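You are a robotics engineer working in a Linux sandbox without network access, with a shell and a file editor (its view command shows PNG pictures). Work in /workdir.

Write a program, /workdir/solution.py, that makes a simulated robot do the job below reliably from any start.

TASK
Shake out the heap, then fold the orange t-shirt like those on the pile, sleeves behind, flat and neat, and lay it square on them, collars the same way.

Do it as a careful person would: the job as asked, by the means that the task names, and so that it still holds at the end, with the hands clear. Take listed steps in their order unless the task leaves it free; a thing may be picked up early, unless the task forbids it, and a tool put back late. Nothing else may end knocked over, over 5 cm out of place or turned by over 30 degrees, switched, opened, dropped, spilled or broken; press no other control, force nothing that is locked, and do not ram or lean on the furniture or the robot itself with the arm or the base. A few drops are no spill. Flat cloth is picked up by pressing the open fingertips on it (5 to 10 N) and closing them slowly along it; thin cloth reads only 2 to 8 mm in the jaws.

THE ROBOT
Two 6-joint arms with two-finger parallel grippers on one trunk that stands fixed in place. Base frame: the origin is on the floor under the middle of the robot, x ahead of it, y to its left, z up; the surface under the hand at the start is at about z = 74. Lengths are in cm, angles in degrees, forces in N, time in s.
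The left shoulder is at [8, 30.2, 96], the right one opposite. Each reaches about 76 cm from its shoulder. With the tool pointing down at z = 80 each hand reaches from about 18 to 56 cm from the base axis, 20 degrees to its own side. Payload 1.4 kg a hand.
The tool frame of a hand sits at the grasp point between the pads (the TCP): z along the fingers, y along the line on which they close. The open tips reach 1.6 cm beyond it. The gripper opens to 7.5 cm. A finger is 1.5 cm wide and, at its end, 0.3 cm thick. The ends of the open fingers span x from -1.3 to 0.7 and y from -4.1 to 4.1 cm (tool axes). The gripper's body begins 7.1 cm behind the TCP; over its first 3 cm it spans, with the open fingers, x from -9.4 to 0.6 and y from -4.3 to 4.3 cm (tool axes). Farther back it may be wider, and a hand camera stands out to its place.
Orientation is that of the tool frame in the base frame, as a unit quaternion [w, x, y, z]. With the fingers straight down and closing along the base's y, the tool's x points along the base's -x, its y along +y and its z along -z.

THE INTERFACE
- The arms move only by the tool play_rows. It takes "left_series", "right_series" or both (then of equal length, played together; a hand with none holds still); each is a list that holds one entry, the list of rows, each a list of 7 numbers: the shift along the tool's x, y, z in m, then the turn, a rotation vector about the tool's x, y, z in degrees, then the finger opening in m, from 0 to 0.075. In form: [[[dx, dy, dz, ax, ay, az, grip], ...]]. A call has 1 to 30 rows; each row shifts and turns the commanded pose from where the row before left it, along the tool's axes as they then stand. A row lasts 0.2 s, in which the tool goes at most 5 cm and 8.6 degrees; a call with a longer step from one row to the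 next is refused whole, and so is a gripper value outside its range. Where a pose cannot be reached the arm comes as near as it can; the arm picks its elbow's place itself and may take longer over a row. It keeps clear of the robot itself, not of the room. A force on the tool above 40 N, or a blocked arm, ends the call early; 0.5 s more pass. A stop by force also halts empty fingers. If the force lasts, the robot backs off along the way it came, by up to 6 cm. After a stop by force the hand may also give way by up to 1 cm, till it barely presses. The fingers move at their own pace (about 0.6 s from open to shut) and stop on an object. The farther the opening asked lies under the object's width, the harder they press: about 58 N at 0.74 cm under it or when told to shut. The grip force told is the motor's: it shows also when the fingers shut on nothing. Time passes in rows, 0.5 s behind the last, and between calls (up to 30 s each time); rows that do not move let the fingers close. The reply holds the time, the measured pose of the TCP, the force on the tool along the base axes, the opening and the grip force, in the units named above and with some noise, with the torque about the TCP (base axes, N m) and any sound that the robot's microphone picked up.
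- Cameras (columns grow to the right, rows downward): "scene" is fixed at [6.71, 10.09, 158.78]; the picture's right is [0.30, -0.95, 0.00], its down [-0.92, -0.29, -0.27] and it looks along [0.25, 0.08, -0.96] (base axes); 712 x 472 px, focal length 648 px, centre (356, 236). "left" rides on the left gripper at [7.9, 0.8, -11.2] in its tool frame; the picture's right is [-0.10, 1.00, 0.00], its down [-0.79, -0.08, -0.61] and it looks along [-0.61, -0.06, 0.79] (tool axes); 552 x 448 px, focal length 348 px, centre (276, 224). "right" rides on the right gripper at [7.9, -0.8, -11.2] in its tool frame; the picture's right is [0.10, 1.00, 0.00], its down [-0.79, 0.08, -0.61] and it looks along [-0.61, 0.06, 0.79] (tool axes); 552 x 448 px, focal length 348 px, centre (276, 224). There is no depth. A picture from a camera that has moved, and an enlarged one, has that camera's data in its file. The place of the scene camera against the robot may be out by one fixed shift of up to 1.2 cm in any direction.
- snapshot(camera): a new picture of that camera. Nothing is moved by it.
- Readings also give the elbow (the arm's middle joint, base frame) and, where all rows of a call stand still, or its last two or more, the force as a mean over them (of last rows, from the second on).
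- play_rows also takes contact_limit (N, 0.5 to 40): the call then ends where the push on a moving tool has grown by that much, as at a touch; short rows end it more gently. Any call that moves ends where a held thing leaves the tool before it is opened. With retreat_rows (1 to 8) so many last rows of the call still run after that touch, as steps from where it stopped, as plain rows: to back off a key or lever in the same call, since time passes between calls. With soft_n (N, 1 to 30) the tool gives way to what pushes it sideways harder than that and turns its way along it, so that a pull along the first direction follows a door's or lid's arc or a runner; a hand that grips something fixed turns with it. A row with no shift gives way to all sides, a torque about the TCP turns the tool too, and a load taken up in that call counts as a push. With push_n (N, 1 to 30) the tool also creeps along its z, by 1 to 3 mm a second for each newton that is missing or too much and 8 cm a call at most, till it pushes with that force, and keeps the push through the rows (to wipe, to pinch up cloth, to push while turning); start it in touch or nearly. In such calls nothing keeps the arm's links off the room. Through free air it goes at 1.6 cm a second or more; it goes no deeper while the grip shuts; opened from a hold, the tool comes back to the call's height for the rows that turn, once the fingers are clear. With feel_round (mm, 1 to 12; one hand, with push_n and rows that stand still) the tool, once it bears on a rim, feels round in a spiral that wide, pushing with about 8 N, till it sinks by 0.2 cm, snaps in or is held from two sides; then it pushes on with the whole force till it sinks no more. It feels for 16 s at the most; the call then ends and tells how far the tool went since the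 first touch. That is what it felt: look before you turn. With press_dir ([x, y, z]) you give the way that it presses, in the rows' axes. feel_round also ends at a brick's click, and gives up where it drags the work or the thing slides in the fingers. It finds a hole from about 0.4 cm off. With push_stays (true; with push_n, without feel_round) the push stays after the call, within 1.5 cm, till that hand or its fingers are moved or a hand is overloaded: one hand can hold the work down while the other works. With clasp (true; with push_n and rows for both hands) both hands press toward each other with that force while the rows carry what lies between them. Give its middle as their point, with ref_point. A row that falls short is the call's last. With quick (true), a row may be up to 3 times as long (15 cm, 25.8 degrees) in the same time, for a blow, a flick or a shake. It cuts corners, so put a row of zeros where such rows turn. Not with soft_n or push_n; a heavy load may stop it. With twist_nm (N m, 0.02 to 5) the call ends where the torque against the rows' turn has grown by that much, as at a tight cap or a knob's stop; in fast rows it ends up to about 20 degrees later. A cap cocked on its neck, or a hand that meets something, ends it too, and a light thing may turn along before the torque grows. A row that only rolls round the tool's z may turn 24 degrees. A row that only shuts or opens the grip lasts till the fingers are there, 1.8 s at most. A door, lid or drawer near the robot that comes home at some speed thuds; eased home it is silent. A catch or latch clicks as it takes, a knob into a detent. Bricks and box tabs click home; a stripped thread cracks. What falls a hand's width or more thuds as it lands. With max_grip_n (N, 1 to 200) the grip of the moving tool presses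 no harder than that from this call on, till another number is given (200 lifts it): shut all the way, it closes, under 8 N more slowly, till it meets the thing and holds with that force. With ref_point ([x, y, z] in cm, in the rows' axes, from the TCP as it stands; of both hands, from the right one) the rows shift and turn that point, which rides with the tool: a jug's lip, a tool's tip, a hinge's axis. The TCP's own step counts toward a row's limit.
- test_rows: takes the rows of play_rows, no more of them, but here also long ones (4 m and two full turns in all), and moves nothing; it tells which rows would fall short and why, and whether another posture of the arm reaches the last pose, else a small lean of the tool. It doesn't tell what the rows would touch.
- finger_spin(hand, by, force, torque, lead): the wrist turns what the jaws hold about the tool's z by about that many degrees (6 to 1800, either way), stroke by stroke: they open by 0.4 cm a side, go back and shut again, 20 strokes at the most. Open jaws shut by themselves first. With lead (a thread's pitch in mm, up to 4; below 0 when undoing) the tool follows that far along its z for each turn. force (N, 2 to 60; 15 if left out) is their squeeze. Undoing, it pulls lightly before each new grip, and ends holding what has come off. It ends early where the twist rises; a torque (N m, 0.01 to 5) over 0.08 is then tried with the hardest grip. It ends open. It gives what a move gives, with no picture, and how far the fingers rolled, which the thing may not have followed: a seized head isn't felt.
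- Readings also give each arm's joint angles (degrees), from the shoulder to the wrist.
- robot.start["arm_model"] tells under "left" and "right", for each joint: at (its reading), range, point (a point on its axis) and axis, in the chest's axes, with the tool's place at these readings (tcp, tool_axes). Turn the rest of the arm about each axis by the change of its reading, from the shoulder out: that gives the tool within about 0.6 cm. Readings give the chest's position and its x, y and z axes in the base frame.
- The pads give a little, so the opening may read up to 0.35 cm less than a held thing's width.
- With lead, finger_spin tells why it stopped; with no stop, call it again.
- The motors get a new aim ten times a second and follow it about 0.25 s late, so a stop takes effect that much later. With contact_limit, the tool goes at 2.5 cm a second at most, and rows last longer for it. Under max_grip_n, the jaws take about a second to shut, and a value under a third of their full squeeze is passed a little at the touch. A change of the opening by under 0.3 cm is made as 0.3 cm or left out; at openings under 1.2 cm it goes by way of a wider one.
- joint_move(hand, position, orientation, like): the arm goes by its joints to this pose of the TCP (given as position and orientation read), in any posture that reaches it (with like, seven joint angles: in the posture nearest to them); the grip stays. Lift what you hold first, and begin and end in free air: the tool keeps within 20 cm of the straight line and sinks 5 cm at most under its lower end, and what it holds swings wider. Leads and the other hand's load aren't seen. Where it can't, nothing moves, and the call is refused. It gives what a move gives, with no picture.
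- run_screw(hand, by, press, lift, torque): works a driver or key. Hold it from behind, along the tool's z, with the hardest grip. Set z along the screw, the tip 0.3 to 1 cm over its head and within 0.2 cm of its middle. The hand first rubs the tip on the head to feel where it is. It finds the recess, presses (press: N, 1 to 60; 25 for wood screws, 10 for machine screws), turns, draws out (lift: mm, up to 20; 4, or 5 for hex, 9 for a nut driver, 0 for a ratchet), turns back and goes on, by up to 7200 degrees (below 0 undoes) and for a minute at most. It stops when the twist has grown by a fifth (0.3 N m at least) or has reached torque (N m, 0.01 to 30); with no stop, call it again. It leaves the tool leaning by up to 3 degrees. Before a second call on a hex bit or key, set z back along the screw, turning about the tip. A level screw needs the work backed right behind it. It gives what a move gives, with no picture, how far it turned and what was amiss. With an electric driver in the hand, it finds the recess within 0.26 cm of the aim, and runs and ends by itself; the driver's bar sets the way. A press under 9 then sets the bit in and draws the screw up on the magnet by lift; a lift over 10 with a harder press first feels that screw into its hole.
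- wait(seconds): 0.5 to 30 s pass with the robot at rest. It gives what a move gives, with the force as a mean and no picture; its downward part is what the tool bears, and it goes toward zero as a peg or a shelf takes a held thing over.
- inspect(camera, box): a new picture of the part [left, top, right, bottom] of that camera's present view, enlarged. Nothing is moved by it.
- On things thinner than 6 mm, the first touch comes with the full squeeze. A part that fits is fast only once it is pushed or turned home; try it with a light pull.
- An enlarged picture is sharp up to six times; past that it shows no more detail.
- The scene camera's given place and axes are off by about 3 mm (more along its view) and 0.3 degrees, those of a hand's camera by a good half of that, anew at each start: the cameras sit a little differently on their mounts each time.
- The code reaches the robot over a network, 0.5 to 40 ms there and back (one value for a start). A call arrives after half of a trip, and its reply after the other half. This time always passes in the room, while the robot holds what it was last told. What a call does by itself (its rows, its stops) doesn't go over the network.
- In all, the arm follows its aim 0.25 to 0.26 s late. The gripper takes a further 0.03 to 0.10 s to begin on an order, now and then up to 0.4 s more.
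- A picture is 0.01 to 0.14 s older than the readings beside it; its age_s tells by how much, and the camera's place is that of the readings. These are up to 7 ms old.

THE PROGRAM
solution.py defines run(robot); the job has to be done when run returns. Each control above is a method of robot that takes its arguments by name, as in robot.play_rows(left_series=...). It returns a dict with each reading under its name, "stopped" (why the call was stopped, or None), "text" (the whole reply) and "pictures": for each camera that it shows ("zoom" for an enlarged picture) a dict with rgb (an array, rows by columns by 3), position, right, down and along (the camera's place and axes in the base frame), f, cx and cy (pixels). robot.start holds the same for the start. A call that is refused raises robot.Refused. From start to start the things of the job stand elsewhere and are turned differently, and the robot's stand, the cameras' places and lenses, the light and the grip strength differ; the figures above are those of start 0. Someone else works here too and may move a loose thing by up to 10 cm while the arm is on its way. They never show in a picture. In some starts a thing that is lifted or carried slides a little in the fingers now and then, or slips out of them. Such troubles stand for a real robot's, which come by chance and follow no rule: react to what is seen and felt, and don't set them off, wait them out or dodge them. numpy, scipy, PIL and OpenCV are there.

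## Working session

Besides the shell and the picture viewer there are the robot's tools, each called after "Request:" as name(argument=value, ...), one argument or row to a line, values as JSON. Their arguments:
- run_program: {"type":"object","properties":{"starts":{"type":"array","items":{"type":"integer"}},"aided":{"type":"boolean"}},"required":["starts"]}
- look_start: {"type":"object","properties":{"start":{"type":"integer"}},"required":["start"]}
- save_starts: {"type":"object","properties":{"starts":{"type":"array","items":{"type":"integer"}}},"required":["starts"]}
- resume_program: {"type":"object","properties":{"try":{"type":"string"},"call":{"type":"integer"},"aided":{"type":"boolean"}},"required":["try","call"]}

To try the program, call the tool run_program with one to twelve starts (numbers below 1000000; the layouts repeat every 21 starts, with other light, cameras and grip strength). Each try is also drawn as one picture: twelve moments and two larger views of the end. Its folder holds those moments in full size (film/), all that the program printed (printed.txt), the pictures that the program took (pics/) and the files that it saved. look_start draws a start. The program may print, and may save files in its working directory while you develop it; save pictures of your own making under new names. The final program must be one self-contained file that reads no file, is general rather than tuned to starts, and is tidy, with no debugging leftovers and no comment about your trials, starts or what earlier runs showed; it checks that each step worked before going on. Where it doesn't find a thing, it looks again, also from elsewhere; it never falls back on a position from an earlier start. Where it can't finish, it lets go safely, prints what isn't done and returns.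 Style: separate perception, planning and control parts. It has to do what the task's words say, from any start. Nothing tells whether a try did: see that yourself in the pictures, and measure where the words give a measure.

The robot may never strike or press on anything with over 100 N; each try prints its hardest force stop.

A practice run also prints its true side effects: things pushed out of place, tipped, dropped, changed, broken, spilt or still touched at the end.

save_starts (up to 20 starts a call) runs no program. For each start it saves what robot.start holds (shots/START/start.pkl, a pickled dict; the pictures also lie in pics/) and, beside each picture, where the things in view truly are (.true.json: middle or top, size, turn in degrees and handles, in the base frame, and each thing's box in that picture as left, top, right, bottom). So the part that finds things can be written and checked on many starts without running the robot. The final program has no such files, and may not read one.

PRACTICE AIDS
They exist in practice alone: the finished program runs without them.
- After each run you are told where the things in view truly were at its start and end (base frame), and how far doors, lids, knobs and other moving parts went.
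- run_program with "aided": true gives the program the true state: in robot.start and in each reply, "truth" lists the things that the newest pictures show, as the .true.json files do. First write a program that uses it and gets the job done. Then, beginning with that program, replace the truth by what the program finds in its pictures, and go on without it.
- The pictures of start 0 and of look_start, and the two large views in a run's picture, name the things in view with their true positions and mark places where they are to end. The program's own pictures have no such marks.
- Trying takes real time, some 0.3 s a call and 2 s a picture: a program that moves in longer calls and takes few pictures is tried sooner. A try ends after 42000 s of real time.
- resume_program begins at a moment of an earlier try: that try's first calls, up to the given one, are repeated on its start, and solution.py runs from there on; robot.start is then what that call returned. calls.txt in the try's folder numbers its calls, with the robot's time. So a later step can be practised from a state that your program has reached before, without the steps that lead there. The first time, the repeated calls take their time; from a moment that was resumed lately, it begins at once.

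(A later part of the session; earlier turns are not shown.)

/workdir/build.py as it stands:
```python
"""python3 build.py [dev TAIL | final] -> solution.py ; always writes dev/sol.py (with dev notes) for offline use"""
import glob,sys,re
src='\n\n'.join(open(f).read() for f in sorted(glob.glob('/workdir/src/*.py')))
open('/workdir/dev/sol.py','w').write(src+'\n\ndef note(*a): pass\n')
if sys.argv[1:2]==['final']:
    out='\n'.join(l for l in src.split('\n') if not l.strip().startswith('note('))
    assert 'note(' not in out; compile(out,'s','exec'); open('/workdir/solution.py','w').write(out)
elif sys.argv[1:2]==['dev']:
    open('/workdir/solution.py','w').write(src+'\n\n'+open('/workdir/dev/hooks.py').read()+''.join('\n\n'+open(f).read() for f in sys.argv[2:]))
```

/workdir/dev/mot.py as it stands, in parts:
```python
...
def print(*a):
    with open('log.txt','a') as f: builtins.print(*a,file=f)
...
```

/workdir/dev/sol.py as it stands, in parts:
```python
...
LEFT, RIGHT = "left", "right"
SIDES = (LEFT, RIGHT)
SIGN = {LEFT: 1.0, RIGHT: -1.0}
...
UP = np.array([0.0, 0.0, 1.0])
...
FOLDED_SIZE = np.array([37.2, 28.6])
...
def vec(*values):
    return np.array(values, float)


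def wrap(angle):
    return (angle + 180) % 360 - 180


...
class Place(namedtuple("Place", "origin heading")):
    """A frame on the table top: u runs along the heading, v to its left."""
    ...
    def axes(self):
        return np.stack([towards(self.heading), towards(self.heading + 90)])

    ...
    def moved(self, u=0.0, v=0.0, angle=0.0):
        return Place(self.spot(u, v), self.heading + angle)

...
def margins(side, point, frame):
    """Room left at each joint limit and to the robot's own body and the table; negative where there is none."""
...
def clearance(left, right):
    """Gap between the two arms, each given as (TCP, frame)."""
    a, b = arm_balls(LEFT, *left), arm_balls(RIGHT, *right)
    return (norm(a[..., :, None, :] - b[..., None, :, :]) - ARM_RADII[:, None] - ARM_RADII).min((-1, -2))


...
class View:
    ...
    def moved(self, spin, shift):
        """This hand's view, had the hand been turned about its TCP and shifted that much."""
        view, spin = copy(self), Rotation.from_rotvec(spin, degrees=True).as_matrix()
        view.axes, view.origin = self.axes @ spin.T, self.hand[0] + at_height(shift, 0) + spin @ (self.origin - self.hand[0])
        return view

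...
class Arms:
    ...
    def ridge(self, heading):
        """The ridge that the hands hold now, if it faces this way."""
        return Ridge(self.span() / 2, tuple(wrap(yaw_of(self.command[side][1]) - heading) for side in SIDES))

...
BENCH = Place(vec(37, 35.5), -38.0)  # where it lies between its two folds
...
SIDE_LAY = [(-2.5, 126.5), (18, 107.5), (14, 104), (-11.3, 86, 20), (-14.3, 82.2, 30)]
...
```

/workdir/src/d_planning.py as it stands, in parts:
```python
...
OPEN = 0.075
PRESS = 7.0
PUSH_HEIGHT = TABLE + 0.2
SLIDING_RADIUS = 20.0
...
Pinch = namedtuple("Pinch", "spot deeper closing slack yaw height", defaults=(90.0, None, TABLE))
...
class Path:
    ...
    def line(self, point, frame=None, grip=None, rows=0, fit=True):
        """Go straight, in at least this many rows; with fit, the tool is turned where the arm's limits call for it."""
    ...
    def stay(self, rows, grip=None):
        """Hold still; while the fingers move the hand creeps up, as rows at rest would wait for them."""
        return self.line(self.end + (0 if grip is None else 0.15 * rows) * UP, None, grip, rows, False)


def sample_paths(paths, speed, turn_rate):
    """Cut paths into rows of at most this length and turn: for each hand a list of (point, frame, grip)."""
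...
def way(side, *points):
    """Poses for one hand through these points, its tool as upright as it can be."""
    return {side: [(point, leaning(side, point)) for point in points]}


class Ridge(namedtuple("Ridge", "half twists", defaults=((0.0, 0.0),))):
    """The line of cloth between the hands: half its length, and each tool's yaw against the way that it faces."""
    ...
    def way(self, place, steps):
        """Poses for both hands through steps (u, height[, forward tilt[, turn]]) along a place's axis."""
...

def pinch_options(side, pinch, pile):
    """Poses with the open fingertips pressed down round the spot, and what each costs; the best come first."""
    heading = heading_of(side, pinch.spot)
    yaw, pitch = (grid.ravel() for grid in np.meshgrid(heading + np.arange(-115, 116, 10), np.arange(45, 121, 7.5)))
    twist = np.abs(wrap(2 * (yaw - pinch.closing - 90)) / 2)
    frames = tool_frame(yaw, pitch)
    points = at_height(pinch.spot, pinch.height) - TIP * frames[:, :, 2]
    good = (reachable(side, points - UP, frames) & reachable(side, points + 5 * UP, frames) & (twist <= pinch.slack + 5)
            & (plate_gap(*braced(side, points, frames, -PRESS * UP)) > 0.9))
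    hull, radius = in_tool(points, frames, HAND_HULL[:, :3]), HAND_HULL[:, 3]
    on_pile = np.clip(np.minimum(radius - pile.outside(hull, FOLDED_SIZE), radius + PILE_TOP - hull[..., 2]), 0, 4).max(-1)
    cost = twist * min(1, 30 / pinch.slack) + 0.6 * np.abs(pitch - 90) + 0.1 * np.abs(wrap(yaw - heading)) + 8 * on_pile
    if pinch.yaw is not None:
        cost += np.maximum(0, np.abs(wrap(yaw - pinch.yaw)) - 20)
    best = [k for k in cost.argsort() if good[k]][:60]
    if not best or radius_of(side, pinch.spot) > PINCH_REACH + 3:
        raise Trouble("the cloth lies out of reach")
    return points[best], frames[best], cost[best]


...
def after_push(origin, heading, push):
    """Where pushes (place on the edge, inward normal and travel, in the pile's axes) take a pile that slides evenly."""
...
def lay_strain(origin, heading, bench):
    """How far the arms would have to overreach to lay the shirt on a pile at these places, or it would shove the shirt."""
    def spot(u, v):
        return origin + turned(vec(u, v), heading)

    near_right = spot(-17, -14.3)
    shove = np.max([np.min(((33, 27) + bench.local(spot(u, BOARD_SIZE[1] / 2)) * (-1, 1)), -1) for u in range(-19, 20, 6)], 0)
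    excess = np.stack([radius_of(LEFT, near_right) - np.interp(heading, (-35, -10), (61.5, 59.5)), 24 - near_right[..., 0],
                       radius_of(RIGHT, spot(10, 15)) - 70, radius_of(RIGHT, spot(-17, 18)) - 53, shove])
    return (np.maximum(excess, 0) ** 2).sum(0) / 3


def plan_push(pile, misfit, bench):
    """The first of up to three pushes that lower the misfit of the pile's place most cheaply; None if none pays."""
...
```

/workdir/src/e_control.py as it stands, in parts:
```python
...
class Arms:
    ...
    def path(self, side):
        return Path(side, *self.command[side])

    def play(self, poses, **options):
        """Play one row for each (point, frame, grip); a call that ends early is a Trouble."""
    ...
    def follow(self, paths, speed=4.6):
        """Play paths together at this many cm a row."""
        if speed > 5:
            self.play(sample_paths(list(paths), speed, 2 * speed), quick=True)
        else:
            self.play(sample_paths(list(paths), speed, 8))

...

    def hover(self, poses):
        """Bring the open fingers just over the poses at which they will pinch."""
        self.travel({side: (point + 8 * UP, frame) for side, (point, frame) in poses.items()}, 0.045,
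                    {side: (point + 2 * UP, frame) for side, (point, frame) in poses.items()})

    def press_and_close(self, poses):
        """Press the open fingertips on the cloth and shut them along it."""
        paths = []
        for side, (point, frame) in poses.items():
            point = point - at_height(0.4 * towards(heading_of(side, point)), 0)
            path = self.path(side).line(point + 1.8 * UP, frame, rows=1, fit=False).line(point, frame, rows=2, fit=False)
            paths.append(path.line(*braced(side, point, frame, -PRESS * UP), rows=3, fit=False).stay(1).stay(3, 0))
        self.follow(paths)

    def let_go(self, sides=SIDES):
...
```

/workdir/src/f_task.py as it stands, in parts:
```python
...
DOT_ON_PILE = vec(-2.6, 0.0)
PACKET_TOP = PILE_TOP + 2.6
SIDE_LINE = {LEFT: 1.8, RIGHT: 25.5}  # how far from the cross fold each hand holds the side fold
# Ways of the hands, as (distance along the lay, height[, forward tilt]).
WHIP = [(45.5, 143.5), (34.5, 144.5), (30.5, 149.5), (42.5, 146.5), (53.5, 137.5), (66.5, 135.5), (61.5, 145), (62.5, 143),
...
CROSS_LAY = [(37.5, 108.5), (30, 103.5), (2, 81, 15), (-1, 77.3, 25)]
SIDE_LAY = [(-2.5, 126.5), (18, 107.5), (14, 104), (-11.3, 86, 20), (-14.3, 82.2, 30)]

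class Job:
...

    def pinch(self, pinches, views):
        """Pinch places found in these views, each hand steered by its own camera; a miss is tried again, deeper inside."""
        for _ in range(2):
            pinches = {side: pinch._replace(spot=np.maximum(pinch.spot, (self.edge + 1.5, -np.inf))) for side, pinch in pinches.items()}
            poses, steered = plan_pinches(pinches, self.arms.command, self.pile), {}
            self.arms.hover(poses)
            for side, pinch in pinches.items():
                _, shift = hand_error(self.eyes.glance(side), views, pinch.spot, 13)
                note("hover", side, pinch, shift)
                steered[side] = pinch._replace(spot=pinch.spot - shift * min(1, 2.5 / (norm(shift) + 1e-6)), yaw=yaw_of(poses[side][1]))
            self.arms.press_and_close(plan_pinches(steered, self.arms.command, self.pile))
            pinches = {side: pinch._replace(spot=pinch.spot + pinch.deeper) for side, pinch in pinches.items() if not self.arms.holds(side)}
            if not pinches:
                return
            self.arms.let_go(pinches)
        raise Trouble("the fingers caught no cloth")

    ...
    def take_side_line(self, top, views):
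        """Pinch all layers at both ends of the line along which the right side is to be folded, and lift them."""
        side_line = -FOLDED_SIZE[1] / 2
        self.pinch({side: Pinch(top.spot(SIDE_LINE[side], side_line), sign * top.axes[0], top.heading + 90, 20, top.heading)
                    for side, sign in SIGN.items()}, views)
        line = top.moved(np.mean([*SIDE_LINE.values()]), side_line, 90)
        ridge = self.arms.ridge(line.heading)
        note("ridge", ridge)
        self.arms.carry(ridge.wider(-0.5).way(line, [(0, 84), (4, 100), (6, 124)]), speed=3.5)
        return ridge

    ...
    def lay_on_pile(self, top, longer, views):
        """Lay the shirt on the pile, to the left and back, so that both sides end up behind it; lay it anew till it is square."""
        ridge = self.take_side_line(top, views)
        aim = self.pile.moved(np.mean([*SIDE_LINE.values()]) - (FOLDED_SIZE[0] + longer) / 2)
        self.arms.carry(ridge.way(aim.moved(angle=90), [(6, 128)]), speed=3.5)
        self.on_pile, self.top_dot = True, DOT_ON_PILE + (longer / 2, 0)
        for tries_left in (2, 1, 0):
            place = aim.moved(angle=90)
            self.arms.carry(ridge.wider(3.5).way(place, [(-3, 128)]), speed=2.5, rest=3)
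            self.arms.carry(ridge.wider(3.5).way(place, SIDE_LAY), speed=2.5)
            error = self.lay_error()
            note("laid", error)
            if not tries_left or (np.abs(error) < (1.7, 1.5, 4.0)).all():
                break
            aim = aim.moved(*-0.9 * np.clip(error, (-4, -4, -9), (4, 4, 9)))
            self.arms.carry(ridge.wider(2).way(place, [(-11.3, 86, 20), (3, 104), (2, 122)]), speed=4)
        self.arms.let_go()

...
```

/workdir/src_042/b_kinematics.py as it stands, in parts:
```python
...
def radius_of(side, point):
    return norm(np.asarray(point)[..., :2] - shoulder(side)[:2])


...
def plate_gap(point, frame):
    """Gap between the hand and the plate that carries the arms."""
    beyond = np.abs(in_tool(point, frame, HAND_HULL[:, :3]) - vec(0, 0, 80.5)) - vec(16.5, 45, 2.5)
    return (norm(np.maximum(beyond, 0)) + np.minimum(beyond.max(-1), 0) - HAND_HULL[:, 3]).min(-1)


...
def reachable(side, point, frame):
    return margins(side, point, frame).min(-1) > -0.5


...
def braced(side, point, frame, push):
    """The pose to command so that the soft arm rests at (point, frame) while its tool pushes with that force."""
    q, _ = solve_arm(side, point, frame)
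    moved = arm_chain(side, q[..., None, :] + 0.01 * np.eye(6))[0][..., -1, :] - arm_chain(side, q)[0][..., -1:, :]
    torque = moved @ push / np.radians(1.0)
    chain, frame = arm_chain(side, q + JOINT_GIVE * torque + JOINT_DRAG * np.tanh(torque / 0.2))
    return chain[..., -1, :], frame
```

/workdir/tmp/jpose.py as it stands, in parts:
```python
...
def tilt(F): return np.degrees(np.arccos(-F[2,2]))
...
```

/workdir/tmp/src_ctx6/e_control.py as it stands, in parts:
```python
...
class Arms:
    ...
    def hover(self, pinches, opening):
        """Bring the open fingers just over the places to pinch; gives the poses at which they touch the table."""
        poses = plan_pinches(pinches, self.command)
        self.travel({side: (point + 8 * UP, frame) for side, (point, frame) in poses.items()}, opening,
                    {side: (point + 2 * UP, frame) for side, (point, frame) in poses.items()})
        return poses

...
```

```bash
cd /workdir; cat > /workdir/dev/ed.py <<'E'
def sub(p,a,b):
    p=p if '/' in p else '/workdir/src/'+p
    s=open(p).read(); assert s.count(a)==1,(p,a,s.count(a)); open(p,'w').write(s.replace(a,b))
E
python3 - <<'E'
import sys; sys.path.insert(0,'dev'); from ed import sub
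p='d_planning.py'
sub(p,"PRESS = 7.0\n","")
sub(p,"""    good = (reachable(side, points - UP, frames) & reachable(side, points + 5 * UP, frames) & (twist <= pinch.slack + 5)
            & (plate_gap(*braced(side, points, frames, -PRESS * UP)) > 0.9))""","""    good = (reachable(side, points - UP, frames) & reachable(side, points + 5 * UP, frames) & (twist <= pinch.slack + 20)
            & (plate_gap(*pressed(side, points, frames)) > 0.9))""")
sub(p,"""    cost = twist * min(1, 30 / pinch.slack) + 0.6 * np.abs(pitch - 90) + 0.1 * np.abs(wrap(yaw - heading)) + 8 * on_pile
""","""    cost = (twist * min(1, 30 / pinch.slack) + 4 * np.maximum(twist - pinch.slack - 5, 0) + 0.6 * np.abs(pitch - 90)
            + 0.1 * np.abs(wrap(yaw - heading)) + 8 * on_pile)
""")
sub(p,"def pinch_options(side, pinch, pile):",'''def pressed(side, point, frame):
    """The pose to command for the fingertips to press on cloth; near the shoulder, friction adds more to the push."""
    return braced(side, point, frame, -np.interp(radius_of(side, point), (25, 40), (3, 7))[..., None] * UP)


def pinch_options(side, pinch, pile):''')
p='b_kinematics.py'
sub(p,"torque = moved @ push / np.radians(1.0)","torque = (moved @ push[..., None])[..., 0] / np.radians(1.0)")
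p='e_control.py'
sub(p,"def hover(self, poses):","def hover(self, poses, opening):")
sub(p,"poses.items()}, 0.045,","poses.items()}, opening,")
sub(p,'''fingertips on the cloth and shut them along it."""''','''fingertips on the cloth and shut them slowly along it."""''')
sub(p,'''            paths.append(path.line(*braced(side, point, frame, -PRESS * UP), rows=3, fit=False).stay(1).stay(3, 0))
        self.follow(paths)
''','''            paths.append(path.line(*pressed(side, point, frame), rows=3, fit=False).stay(1))
        rows = sample_paths(paths, 4.6, 8)
        for steps in rows.values():
            point, frame, opening = steps[-1]
            grips = [*np.linspace(opening, 0.015, int(opening / 0.0075))[1:], 0, 0, 0]
            # The hand trembles a little, as rows at rest would each wait for the fingers.
            steps += [(point + (0.16 * (k % 2 == 0) + 0.3 * k / len(grips)) * UP, frame, grip) for k, grip in enumerate(grips)]
        self.play(rows)
''')
p='f_task.py'
sub(p,"def pinch(self, pinches, views):","def pinch(self, pinches, views, opening=0.045):")
sub(p,"self.arms.hover(poses)","self.arms.hover(poses, opening)")
sub(p,'''        self.pinch({side: Pinch(top.spot(SIDE_LINE[side], side_line), sign * top.axes[0], top.heading + 90, 20, top.heading)
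                    for side, sign in SIGN.items()}, views)
''','''        # Beyond the right hand the fold follows its jaws, so they point a little toward the collar.
        self.pinch({side: Pinch(top.spot(SIDE_LINE[side], side_line), SIGN[side] * top.axes[0], top.heading + closing, slack, top.heading)
                    for side, closing, slack in ((LEFT, 90, 25), (RIGHT, 100, 8))}, views, opening=0.07)
''')
sub(p,"SIDE_LINE = {LEFT: 1.8, RIGHT: 25.5}","SIDE_LINE = {LEFT: 1.0, RIGHT: 26.0}")
sub(p,"PILE_TOP + 2.6","PILE_TOP + 3.0")
sub(p,"(distance along the lay, height[, forward tilt])","(distance along the lay, height[, forward tilt[, turn]])")
sub(p,"SIDE_LAY = [(-2.5, 126.5), (18, 107.5), (14, 104), (-11.3, 86, 20), (-14.3, 82.2, 30)]","SIDE_LAY = [(-10, 126.5), (6, 108), (27.5, 104.5, 0, -12), (14, 106, 0, -3), (-11.3, 86, 20), (-14.3, 82.2, 30)]")
sub(p,"(FOLDED_SIZE[0] + longer) / 2)","(FOLDED_SIZE[0] + longer) / 2 - LAY_CREEP)")
sub(p,"PACKET_TOP = ","LAY_CREEP = 1.3  # how far toward the collar the shirt lands from where it is aimed\nPACKET_TOP = ")
sub(p,"way(place, [(-3, 128)])","way(place, [(-10, 128)])")
E
sed -n '/def lay_on_pile/,/def check_packet/p' src/f_task.py; grep -n "PRESS" src/*
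```

```text
    def lay_on_pile(self, top, longer, views):
        """Lay the shirt on the pile, to the left and back, so that both sides end up behind it; lay it anew till it is square."""
        ridge = self.take_side_line(top, views)
        aim = self.pile.moved(np.mean([*SIDE_LINE.values()]) - (FOLDED_SIZE[0] + longer) / 2 - LAY_CREEP)
        self.arms.carry(ridge.way(aim.moved(angle=90), [(6, 128)]), speed=3.5)
        self.on_pile, self.top_dot = True, DOT_ON_PILE + (longer / 2, 0)
        for tries_left in (2, 1, 0):
            place = aim.moved(angle=90)
            self.arms.carry(ridge.wider(3.5).way(place, [(-10, 128)]), speed=2.5, rest=3)
            self.arms.carry(ridge.wider(3.5).way(place, SIDE_LAY), speed=2.5)
            error = self.lay_error()
            note("laid", error)
            if not tries_left or (np.abs(error) < (1.7, 1.5, 4.0)).all():
                break
            aim = aim.moved(*-0.9 * np.clip(error, (-4, -4, -9), (4, 4, 9)))
            self.arms.carry(ridge.wider(2).way(place, [(-11.3, 86, 20), (3, 104), (2, 122)]), speed=4)
        self.arms.let_go()

    def check_packet(self):
```

```bash
cd /workdir; python3 - <<'E'
import sys; sys.path.insert(0,'dev'); from ed import sub
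sub('d_planning.py',"radius_of(RIGHT, spot(10, 15)) - 70","radius_of(RIGHT, spot(7, 25)) - 72")
E
python3 build.py; cat > tmp/laymap2.py <<'E'
import sys; sys.path.insert(0,'/workdir/dev')
from off import *
from multiprocessing import Pool
L={0:(47,-39.5,-17),1:(46,-34,11),2:(50,-36,-5),3:(50,-30,17),4:(47.5,-36,-14),5:(46,-32,13),6:(51,-35,-8),7:(41,-32,2),8:(43,-33,5),9:(49,-35,-19),10:(59,-26,20),11:(44,-33.5,-8),13:(43,-32,11),14:(43,-34,9),15:(49,-33,-9),16:(50,-31,20),17:(44,-36,-4),18:(40,-37,13),19:(46,-32,24),20:(48,-35,-10)}
top=BENCH.moved(-2)
def one(k):
    P=Place(vec(*L[k][:2]),L[k][2]-1.8); out=f'{k:2d}'; mis=lambda o,h:lay_strain(o,h,top)
    for n in range(5):
        p=plan_push(P,mis,top)
        if p is None: break
        out+=' [%.0f,%.0f %.0f]'%(p[0],p[1],p[4]); P=Place(*after_push(P.origin,P.heading,p))
    out+=f' -> {P.origin} {P.heading:.0f} m{mis(*P):.1f} '
    aim=P.moved(13.5-18.2-LAY_CREEP); ridge=Ridge(14.2,(-110.,-75.)); place=aim.moved(angle=90)
    W=ridge.way(place,[(6,128),(-10,128)]+SIDE_LAY); n=len(W[LEFT])
    out+=' gap '+' '.join('%.0f'%clearance(W[LEFT][k],W[RIGHT][k]) for k in range(n))
    for s in SIDES: out+=f' | {s[0]} m'+' '.join('%.0f'%min(9,margins(s,*W[s][k]).min()) for k in range(n))+' lean '+' '.join('%.0f'%np.degrees(np.arccos(-W[s][k][1][2,2])) for k in (1,3,4,5,7))
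    return out
if __name__=='__main__': print('\n'.join(Pool(2).map(one,L)))
E
python3 tmp/laymap2.py
```

```text
 0 [-15,-16 17] -> [ 52.5 -30.2] -42 m2.3  gap 9 1 2 7 12 14 4 5 | l m4 -16 -16 9 3 4 2 3 lean 90 67 40 41 33 | r m2 3 3 4 3 5 8 9 lean 76 60 66 57 30
 1 [-15,-16 21] -> [ 47.2 -20.8] -20 m0.9  gap 16 8 7 10 9 9 4 5 | l m2 0 4 5 6 2 4 3 lean 70 29 17 19 31 | r m6 3 2 4 5 6 9 9 lean 71 42 54 46 30
 2 [-15,-16 19] -> [ 54.1 -24.7] -33 m1.2  gap 8 13 13 15 15 14 4 4 | l m4 -6 -2 7 2 3 4 5 lean 70 46 32 32 33 | r m3 5 3 5 2 4 9 7 lean 77 54 71 61 30
 3 [-15,-16 21] -> [ 49.8 -16.7] -14 m3.0  gap 16 10 10 11 10 8 4 4 | l m5 1 5 8 8 4 4 6 lean 70 29 17 19 29 | r m4 5 2 3 7 4 9 9 lean 82 50 63 49 31
 4 [-15,-16 17] -> [ 52.5 -26.4] -39 m0.0  gap 9 13 13 15 16 15 4 4 | l m5 -5 -2 2 4 9 6 5 lean 70 46 40 40 32 | r m3 2 4 7 2 5 9 9 lean 67 50 66 57 30
 5 [-15,-16 21] -> [ 46.8 -18.7] -18 m1.3  gap 16 8 6 9 9 9 4 4 | l m2 2 2 4 8 5 8 2 lean 70 25 17 19 26 | r m6 4 3 4 5 6 9 9 lean 71 42 54 46 30
 6 [-15,-16 17] -> [ 55.  -24.9] -33 m1.7  gap 8 14 12 15 16 14 4 4 | l m4 -7 -3 4 2 2 3 3 lean 70 46 42 37 33 | r m6 3 4 3 4 3 9 5 lean 77 54 72 58 30
 7 [-8,-16 17] -> [ 43.  -17.3] -16 m0.7  gap 14 7 7 7 12 9 4 3 | l m5 2 3 6 9 4 6 2 lean 67 26 17 17 21 | r m2 4 4 3 2 6 9 9 lean 67 34 50 43 30
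 8 [-15,-16 19] -> [ 45.1 -21.1] -23 m0.1  gap 16 8 6 9 9 10 5 9 | l m3 3 3 2 6 3 6 2 lean 70 25 17 19 35 | r m6 4 3 6 4 4 9 9 lean 67 38 50 43 30
 9 [-15,-16 13] -> [ 53.1 -27.8] -39 m1.3  gap 9 3 15 18 18 16 4 5 | l m4 -13 -5 4 3 7 4 5 lean 119 53 51 41 33 | r m6 2 3 6 5 3 5 9 lean 80 57 71 57 30
10 [-8,-16 7] [-15,-16 13] -> [ 57.  -11.8] -6 m15.3  gap 16 14 13 12 12 11 5 4 | l m2 -2 1 3 7 6 6 7 lean 70 29 17 22 34 | r m3 4 3 4 4 3 6 8 lean 98 69 82 69 42
11 [-15,-16 15] -> [ 47.3 -24.5] -30 m0.0  gap 16 9 8 11 11 10 5 3 | l m3 0 4 8 6 5 4 3 lean 70 38 26 24 31 | r m4 4 3 3 5 2 9 9 lean 67 38 54 42 30
13 [-11,-16 19] -> [ 43.6 -17.7] -14 m0.1  gap 16 7 5 7 9 8 4 6 | l m4 3 2 9 9 3 4 2 lean 70 25 17 17 30 | r m5 6 5 2 6 2 9 9 lean 71 34 50 38 30
14 [-15,-16 21] -> [ 44.7 -20.8] -22 m0.1  gap 15 7 6 8 9 8 4 6 | l m2 3 2 4 7 4 6 4 lean 70 25 17 19 26 | r m6 3 3 2 5 2 9 9 lean 67 34 50 38 30
15 [-15,-16 17] -> [ 53.1 -23. ] -34 m1.7  gap 9 3 15 17 18 13 4 6 | l m5 -6 2 4 3 6 2 3 lean 119 50 44 33 26 | r m6 8 4 6 4 3 8 9 lean 85 57 71 54 30
16 [-15,-16 23] -> [ 49.4 -16.5] -13 m2.5  gap 16 9 8 11 10 9 4 4 | l m6 1 5 8 8 5 5 6 lean 70 29 17 19 31 | r m5 2 6 4 2 2 9 2 lean 75 50 58 50 30
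17 [-15,-16 19] -> [ 47.9 -24.6] -32 m0.0  gap 16 10 9 12 11 10 4 4 | l m6 0 4 6 2 4 8 3 lean 70 38 26 24 31 | r m4 4 4 6 3 6 9 9 lean 67 42 54 46 30
18 [-8,-16 23] -> [ 39.9 -17. ] -10 m4.1  gap 16 5 5 8 8 8 4 8 | l m4 1 3 3 2 6 6 -0 lean 70 21 13 17 60 | r m3 4 4 4 4 3 9 9 lean 67 34 43 34 30
19 [-15,-16 25] -> [ 44.6 -16.3] -12 m1.1  gap 16 7 5 8 9 8 3 4 | l m5 3 2 9 9 3 5 6 lean 70 25 17 17 31 | r m3 4 3 3 3 4 9 9 lean 71 38 50 42 30
20 [-15,-16 17] -> [ 52.3 -25.1] -35 m0.7  gap 8 13 11 15 18 14 4 6 | l m3 -4 -0 2 2 4 2 4 lean 70 50 44 33 28 | r m2 3 4 6 3 4 7 9 lean 73 50 66 57 30
```

```bash
cd /workdir; ls; wc -l src/*; cat src/a_head.py src/d_planning.py
```

```text
build.py
dev
pics
runs
shots
solution.py
src
src_042
start0
tmp
  105 src/a_head.py
  149 src/b_kinematics.py
  251 src/c_perception.py
  131 src/c_shirt.py
  293 src/d_planning.py
  219 src/e_control.py
  437 src/f_task.py
 1585 total
"""Shake out a heaped t-shirt, fold it like those on the pile and lay it on them.

Lengths are in cm, angles in degrees and forces in N, all in the robot's base frame.
"""
from collections import namedtuple
from copy import copy

import cv2
import numpy as np
from scipy import ndimage
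from scipy.optimize import least_squares, minimize
from scipy.spatial.transform import Rotation

LEFT, RIGHT = "left", "right"
SIDES = (LEFT, RIGHT)
SIGN = {LEFT: 1.0, RIGHT: -1.0}
OTHER = {LEFT: RIGHT, RIGHT: LEFT}
UP = np.array([0.0, 0.0, 1.0])

TABLE = 74.0
TABLE_LEFT = 50.0  # the table reaches at least this far to the left
BOARD_SIZE = np.array([38.0, 31.0])
BOARD_TOP = 75.0
FOLDED_SIZE = np.array([37.2, 28.6])
PILE_TOP = 78.9
HEM_WIDTH = 46.4
HEM_TO_DOT = 46.7


class Trouble(Exception):
    """A step did not work out."""


def vec(*values):
    return np.array(values, float)


def wrap(angle):
    return (angle + 180) % 360 - 180


def norm(v):
    return np.linalg.norm(v, axis=-1)


def unit(v):
    return v / np.maximum(norm(v), 1e-9)[..., None]


def bearing(v):
    return np.degrees(np.arctan2(v[..., 1], v[..., 0]))


def towards(angle):
    return vec(np.cos(np.radians(angle)), np.sin(np.radians(angle)))


def turned(v, angle):
    return (turn(2, angle)[..., :2, :2] @ v[..., None])[..., 0]


def at_height(spots, height):
    spots = np.asarray(spots, float)[..., :2]
    return np.concatenate([spots, np.full(spots.shape[:-1] + (1,), height)], -1)


def turn(axis, angle):
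    """Rotation matrices about a coordinate axis."""
    a = np.radians(np.asarray(angle, float))
    i, j = (axis + 1) % 3, (axis + 2) % 3
    m = np.zeros(a.shape + (3, 3))
    m[..., axis, axis] = 1
    m[..., i, i] = m[..., j, j] = np.cos(a)
    m[..., j, i], m[..., i, j] = np.sin(a), -np.sin(a)
    return m


def angle_between(a, b):
    return np.degrees(np.arccos(np.clip(((a * b).sum((-1, -2)) - 1) / 2, -1, 1)))


class Place(namedtuple("Place", "origin heading")):
    """A frame on the table top: u runs along the heading, v to its left."""

    @property
    def axes(self):
        return np.stack([towards(self.heading), towards(self.heading + 90)])

    def spot(self, u, v=0.0):
        return self.origin + vec(u, v) @ self.axes

    def local(self, spots):
        return (np.asarray(spots)[..., :2] - self.origin) @ self.axes.T

    def moved(self, u=0.0, v=0.0, angle=0.0):
        return Place(self.spot(u, v), self.heading + angle)

    def grid(self, size, count):
        """Spots all over a rectangle of this size round the origin."""
        parts = np.linspace(-0.5, 0.5, count)
        return np.array([self.spot(u * size[0], v * size[1]) for u in parts for v in parts])

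    def outside(self, spots, size):
        """Signed distance from a rectangle of this size round the origin."""
        return (np.abs(self.local(spots)) - np.asarray(size) / 2).max(-1)
# ------------------------------------------------------------------ planning

OPEN = 0.075
PUSH_HEIGHT = TABLE + 0.2
SLIDING_RADIUS = 20.0
PINCH_REACH = 57.5
HAND_CAMERA = {side: (vec(7.9, 0.8 * sign, -11.2), np.array([[-0.1 * sign, 1, 0], [-0.79, -0.08 * sign, -0.61],
                                                             [-0.61, -0.06 * sign, 0.79]])) for side, sign in SIGN.items()}
SHUT_TIP = np.array([[x, y, TIP] for x in (0.7, -1.3) for y in (0.3, -0.3)])
FINGER_FLANKS = np.array([[x, y, -3.0] for x in (0.7, -2.3) for y in (1.8, -1.8)])

Pinch = namedtuple("Pinch", "spot deeper closing slack yaw height", defaults=(90.0, None, TABLE))
Pinch.__doc__ = "Where to pinch, the shift for a second try, the line to close along and its leeway, and the tool's preferred yaw."


class Path:
    """A way for one hand, built piece by piece; the n-th pieces of two hands' paths are played together."""

    PARTS = np.linspace(0, 1, 17)[1:, None]

    def __init__(self, side, point, frame, grip):
        self.side = side
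        self.points, self.frames, self.grips, self.rows = point[None], frame[None], vec(grip), vec(0)

    @property
    def end(self):
        return self.points[-1]

    def _extend(self, points, frames, grip, rows):
        count = len(self.PARTS)
        self.points, self.frames = np.concatenate([self.points, points]), np.concatenate([self.frames, frames])
        self.grips = np.append(self.grips, np.full(count, self.grips[-1] if grip is None else grip))
        self.rows = np.append(self.rows, np.full(count, rows / count))
        return self

    def line(self, point, frame=None, grip=None, rows=0, fit=True):
        """Go straight, in at least this many rows; with fit, the tool is turned where the arm's limits call for it."""
        start, point = self.frames[-1], np.asarray(point, float)
        frame = start if frame is None else frame
        spin = Rotation.from_matrix(start.T @ (fit_frame(self.side, point, frame) if fit else frame)).as_rotvec()
        points = self.end + self.PARTS * (point - self.end)
        frames = start @ Rotation.from_rotvec(self.PARTS * spin).as_matrix()
        return self._extend(points, fit_frames(self.side, points, frames) if fit else frames, grip, rows)

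    def swing(self, point, frame, grip=None):
        """Go by turning each joint evenly, no lower than the lower end."""
        first, _ = solve_arm(self.side, self.end, self.frames[-1])
        last, _ = solve_arm(self.side, point, fit_frame(self.side, point, frame))
        chain, frames = arm_chain(self.side, first + self.PARTS * (last - first))
        points = chain[:, -1] + (1 - self.PARTS) * (self.end - arm_chain(self.side, first)[0][-1])
        points[:, 2] = np.maximum(points[:, 2], min(self.end[2], point[2]))
        return self._extend(points, fit_frames(self.side, points, frames), grip, 0)

    def rise(self, height, fit=False):
        return self.line(self.end + max(0, height - self.end[2]) * UP, fit=fit)

    def stay(self, rows, grip=None):
        """Hold still; while the fingers move the hand creeps up, as rows at rest would wait for them."""
        return self.line(self.end + (0 if grip is None else 0.15 * rows) * UP, None, grip, rows, False)


def sample_paths(paths, speed, turn_rate):
    """Cut paths into rows of at most this length and turn: for each hand a list of (point, frame, grip)."""
    effort = np.zeros(max(len(path.points) for path in paths))
    for path in paths:
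        steps = np.max([norm(np.diff(path.points, axis=0)) / speed, path.rows[1:],
                        angle_between(path.frames[1:], path.frames[:-1]) / turn_rate], 0)
        effort[1:len(steps) + 1] = np.maximum(effort[1:len(steps) + 1], steps)
    clock = np.cumsum(effort + 1e-6)
    ticks = np.linspace(clock[0], clock[-1], max(1, int(np.ceil(clock[-1] - 0.02))) + 1)[1:]
    poses = {}
    for path in paths:
        index = np.minimum(np.interp(ticks, clock, np.arange(len(clock))), len(path.points) - 1)
        low = np.minimum(index.astype(int), len(path.points) - 2)
        part = (index - low)[:, None]
        spin = Rotation.from_matrix(np.swapaxes(path.frames[low], 1, 2) @ path.frames[low + 1]).as_rotvec()
        poses[path.side] = list(zip(path.points[low] + part * (path.points[low + 1] - path.points[low]),
                                    path.frames[low] @ Rotation.from_rotvec(part * spin).as_matrix(),
                                    path.grips[np.round(index).astype(int)]))
    return poses


def leaning(side, point):
    """The most upright tool frame that reaches a point."""
    tilt = np.arange(-25, 125, 2.5)
    frames = tool_frame(heading_of(side, point), 90 - tilt)
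    short = np.maximum(2 - margins(side, np.tile(point, (len(tilt), 1)), frames).min(-1), 0)
    return frames[(np.abs(tilt) + 30 * short).argmin()]


def parked(side):
    """A pose that leaves the scene camera's view of the table free."""
    point = at_height(shoulder(side)[:2] + 26 * towards(62 * SIGN[side]), 100)
    return point, leaning(side, point)


def way(side, *points):
    """Poses for one hand through these points, its tool as upright as it can be."""
    return {side: [(point, leaning(side, point)) for point in points]}


class Ridge(namedtuple("Ridge", "half twists", defaults=((0.0, 0.0),))):
    """The line of cloth between the hands: half its length, and each tool's yaw against the way that it faces."""

    def wider(self, by):
        return self._replace(half=self.half + by / 2)

    def options(self, side, point, heading, tilt, before):
        """Poses at a point, tilted forward about this far, in which the hand is clear of the cloth that hangs from it."""
        forward, outward, twist = (grid.ravel() for grid in np.meshgrid(np.arange(-60, 131, 5), np.arange(-48, 49, 8), (-20, 0, 20)))
        frames = turn(1, -forward) @ turn(0, SIGN[side] * outward) @ tool_frame(self.twists[SIDES.index(side)] + twist, 90)
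        hull = np.delete(HAND_HULL, (1, 2), 0)
        u, v, z = np.moveaxis(in_tool(np.zeros(3), frames, hull[:, :3]), -1, 0)
        fouling = 0.7 - (np.sqrt(u ** 2 + np.maximum(SIGN[side] * v, 0) ** 2 + np.maximum(z, 0) ** 2) - hull[:, 3]).min(-1)
        frames = turn(2, heading) @ frames
        points = point - TIP * (frames[:, :, 2] + UP)
        cost = (np.hypot(forward - tilt, outward) + 0.2 * np.maximum(outward - 8, 0) + 0.6 * np.abs(twist) + 10 * np.maximum(fouling, 0)
                + 30 * np.maximum(2 - margins(side, points, frames).min(-1), 0))
        if before:
            cost += 0.01 * angle_between(frames, before[-1][1]) ** 2
        best = cost.argsort()[:30]
        return points[best], frames[best], cost[best]

    def way(self, place, steps):
        """Poses for both hands through steps (u, height[, forward tilt[, turn]]) along a place's axis."""
        poses = {side: [] for side in SIDES}
        for step in steps:
            u, height, tilt, angle = (*step, 0.0, 0.0)[:4]
            line = place.moved(u, 0, angle)
            chosen, _ = apart({side: self.options(side, at_height(line.spot(0, sign * self.half), height), line.heading, tilt, poses[side])
                               for side, sign in SIGN.items()})
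            for side in SIDES:
                poses[side].append(chosen[side])
        return poses


def apart(options, lifted=()):
    """The cheapest pair of the hands' (points, frames, costs) that keeps the arms apart, also with some hands lifted; and their gap."""
    (left, left_frames, left_cost), (right, right_frames, right_cost) = options[LEFT], options[RIGHT]
    gap = np.min([clearance((left[:, None] + lift * (LEFT in lifted) * UP, left_frames[:, None]),
                            (right[None] + lift * (RIGHT in lifted) * UP, right_frames[None])) for lift in {0, 8 * bool(lifted)}], 0)
    cost = left_cost[:, None] + right_cost + 30 * np.maximum(0, 3.5 - gap)
    i, j = np.unravel_index(cost.argmin(), cost.shape)
    return {LEFT: (left[i], left_frames[i]), RIGHT: (right[j], right_frames[j])}, gap[i, j]


def viewpoint(side, spots, wanted, other):
    """The pose from which the hand's camera sees most of these spots, above all the wanted ones, steeply and without glare."""
    weights = 1 / len(spots) + 1.5 * wanted / (wanted.sum() + 2)
    radius, swing, height, tilt, twist = (grid.ravel() for grid in np.meshgrid(
        np.arange(22, 50, 5), np.arange(-45, 46, 11.25), (97, 103, 109), (-8, 0, 10, 20, 30), np.arange(-100, 101, 25)))
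    heading = heading_of(side, np.average(spots, 0, weights)) + swing
    points = shoulder(side) * vec(1, 1, 0) + np.column_stack([(radius * towards(heading)).T, height])
    frames = turn(2, heading) @ turn(1, -tilt) @ tool_frame(twist, 90)
    good = reachable(side, points, frames)
    points, frames, twist = points[good], frames[good], twist[good]
    mount, axes = HAND_CAMERA[side]
    rays = at_height(spots, TABLE + 2) - in_tool(points, frames, mount[None])
    right, down, along = np.moveaxis(rays @ frames @ axes.T, -1, 0)
    right, down = np.abs(right) / np.maximum(along, 0.1), down / np.maximum(along, 0.1)
    free = (right < 0.7) & (down > -0.56) & (down < 0.28) & (right > 0.08 + 0.6 * (down + 0.17))
    score = np.average(free * ramp(-unit(rays)[..., 2], 0.5, 0.8) * (1 - 0.6 * glare(rays)), 1, weights) - 0.0005 * np.abs(twist)
    best = score.argsort()[::-1][:200]
    poses = {side: (points[best], frames[best]), OTHER[side]: other[:2]}
    best = best[(clearance(poses[LEFT], poses[RIGHT]) > 5).argmax()]
    return points[best], frames[best]


def pressed(side, point, frame):
    """The pose to command for the fingertips to press on cloth; near the shoulder, friction adds more to the push."""
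    return braced(side, point, frame, -np.interp(radius_of(side, point), (25, 40), (3, 7))[..., None] * UP)


def pinch_options(side, pinch, pile):
    """Poses with the open fingertips pressed down round the spot, and what each costs; the best come first."""
    heading = heading_of(side, pinch.spot)
    yaw, pitch = (grid.ravel() for grid in np.meshgrid(heading + np.arange(-115, 116, 10), np.arange(45, 121, 7.5)))
    twist = np.abs(wrap(2 * (yaw - pinch.closing - 90)) / 2)
    frames = tool_frame(yaw, pitch)
    points = at_height(pinch.spot, pinch.height) - TIP * frames[:, :, 2]
    good = (reachable(side, points - UP, frames) & reachable(side, points + 5 * UP, frames) & (twist <= pinch.slack + 20)
            & (plate_gap(*pressed(side, points, frames)) > 0.9))
    hull, radius = in_tool(points, frames, HAND_HULL[:, :3]), HAND_HULL[:, 3]
    on_pile = np.clip(np.minimum(radius - pile.outside(hull, FOLDED_SIZE), radius + PILE_TOP - hull[..., 2]), 0, 4).max(-1)
    cost = (twist * min(1, 30 / pinch.slack) + 4 * np.maximum(twist - pinch.slack - 5, 0) + 0.6 * np.abs(pitch - 90)
            + 0.1 * np.abs(wrap(yaw - heading)) + 8 * on_pile)
    if pinch.yaw is not None:
        cost += np.maximum(0, np.abs(wrap(yaw - pinch.yaw)) - 20)
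    best = [k for k in cost.argsort() if good[k]][:60]
    if not best or radius_of(side, pinch.spot) > PINCH_REACH + 3:
        raise Trouble("the cloth lies out of reach")
    return points[best], frames[best], cost[best]


def plan_pinches(pinches, resting, pile):
    """Poses for one or two pinches at once that keep the arms apart; a hand without one stays at its resting pose."""
    options = {side: pinch_options(side, pinches[side], pile) if side in pinches
               else (resting[side][0][None], resting[side][1][None], vec(0)) for side in SIDES}
    chosen, gap = apart(options, pinches)
    if gap < 1:
        raise Trouble("the arms would meet")
    return {side: chosen[side] for side in pinches}


def after_push(origin, heading, push):
    """Where pushes (place on the edge, inward normal and travel, in the pile's axes) take a pile that slides evenly."""
    spot, normal, travel = push[..., :2], push[..., 2:4], push[..., 4]
    lever = spot[..., 0] * normal[..., 1] - spot[..., 1] * normal[..., 0]
    shift = travel / (1 + (lever / SLIDING_RADIUS) ** 2)
    angle = np.degrees(shift * lever / SLIDING_RADIUS ** 2)
    return origin + (shift * np.sinc(angle / 360))[..., None] * turned(normal, heading + angle / 2), heading + angle


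def push_cost(origin, heading, push, bench):
    """How awkward these pushes are for the right arm; while the shirt is on the bench, also those that will undo them."""
    cost = 3 + 0.08 * push[..., 4]
    for part in (0, 1):
        centre, angle = after_push(origin, heading, push * (1, 1, 1, 1, part))
        for back in (0, 1) if bench else (0,):
            normal = turned(push[..., 2:4], angle) * (1 - 2 * back)
            spot = centre + turned(push[..., :2] + back * BOARD_SIZE * push[..., 2:4], angle) - 4 * (part == back) * normal
            outward = (unit(spot - shoulder(RIGHT)[:2]) * normal).sum(-1)
            radius = radius_of(RIGHT, spot)
            excess = np.max([radius - np.interp(outward, (-0.8, -0.1), (54, 58)), 19 - radius, 21 - spot[..., 0]], 0)
            if bench and not back:
                excess = np.maximum(excess, -2 * bench.moved(18).outside(spot, (46, 78)))
            cost = cost + 0.5 * np.maximum(excess, 0) ** 2
    return cost


def lay_strain(origin, heading, bench):
    """How far the arms would have to overreach to lay the shirt on a pile at these places, or it would shove the shirt."""
    def spot(u, v):
        return origin + turned(vec(u, v), heading)

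    near_right = spot(-17, -14.3)
    shove = np.max([np.min(((33, 27) + bench.local(spot(u, BOARD_SIZE[1] / 2)) * (-1, 1)), -1) for u in range(-19, 20, 6)], 0)
    excess = np.stack([radius_of(LEFT, near_right) - np.interp(heading, (-35, -10), (61.5, 59.5)), 24 - near_right[..., 0],
                       radius_of(RIGHT, spot(7, 25)) - 72, radius_of(RIGHT, spot(-17, 18)) - 53, shove])
    return (np.maximum(excess, 0) ** 2).sum(0) / 3


def plan_push(pile, misfit, bench):
    """The first of up to three pushes that lower the misfit of the pile's place most cheaply; None if none pays."""
    pushes = np.array([[*((BOARD_SIZE / 2 - 4) * part * np.abs(normal[::-1]) - BOARD_SIZE / 2 * normal), *normal, travel]
                       for normal in np.array([(1, 0), (-1, 0), (0, 1), (0, -1)]) for part in np.linspace(-1, 1, 9)
                       for travel in (3.5, *range(5, 36, 2))])
    origin, heading, spent, first = pile.origin[None], vec(pile.heading), vec(0), None
    least, best = misfit(origin, heading)[0], None
    for _ in range(3):
        spent = (spent[:, None] + push_cost(origin[:, None], heading[:, None], pushes, bench)).ravel()
        origin, heading = after_push(origin[:, None], heading[:, None], pushes)
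        origin, heading = origin.reshape(-1, 2), heading.ravel()
        first = np.arange(len(pushes)) if first is None else np.repeat(first, len(pushes))
        left_over = misfit(origin, heading)
        if (spent + left_over).min() < least:
            least, best = (spent + left_over).min(), pushes[first[(spent + left_over).argmin()]]
        keep = (spent + 0.5 * np.sqrt(left_over)).argsort()[:150]
        origin, heading, spent, first = origin[keep], heading[keep], spent[keep], first[keep]
    return best


def push_poses(pile, push):
    """Steadily turning poses in which the shut fingertips lead along a push, low on the board's edge."""
    yaw, ahead, across = (grid.ravel() for grid in np.meshgrid(np.arange(-180, 180, 10), *[np.arange(-48, 49, 6)] * 2))
    frames = turn(1, ahead) @ turn(0, across) @ tool_frame(yaw, 90)
    lean = np.degrees(np.arccos(-frames[:, 2, 2]))
    corners, flanks = (in_tool(np.zeros(3), frames, outline) for outline in (SHUT_TIP, FINGER_FLANKS))
    total, steps = None, []
    for part in np.linspace(0, 1, 2 + int(push[4] / 4)):
        place = Place(*after_push(pile.origin, pile.heading, push * (1, 1, 1, 1, part)))
        inward = at_height(push[2:4] @ place.axes, 0)
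        lead = np.exp(6 * corners @ inward)
        touch = (corners * lead[..., None]).sum(1) / lead.sum(1)[:, None]
        below = touch[:, 2] - corners[..., 2].min(1)
        points = at_height(place.spot(*push[:2]), PUSH_HEIGHT) - touch + below[:, None] * UP
        room = np.min([margins(RIGHT, points + 2 * inward, frames).min(-1),
                       *(margins(RIGHT, points - 4 * inward + lift * UP, frames)[:, :-1].min(-1) + 2 for lift in (-4, 5))], 0)
        cost = (0.1 * lean + 10 * below + 15 * np.maximum((flanks @ inward).max(-1) - touch @ inward + 0.6, 0)
                + 6 * np.maximum(3 - room, 0))
        keep = cost.argsort()[:300]
        cost, before = cost[keep], None
        if steps:
            ways = total + 0.04 * angle_between(frames[keep][:, None], steps[-1][1]) ** 2
            cost, before = cost + ways.min(1), ways.argmin(1)
        total = cost
        steps.append((points[keep], frames[keep], inward, before))
    note("push cost", total.min() / len(steps))
    k, chosen = total.argmin(), []
    for points, frames, inward, before in steps[::-1]:
        chosen.insert(0, (points[k], frames[k], inward))
        k = before[k] if before is not None else k
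    return chosen
```

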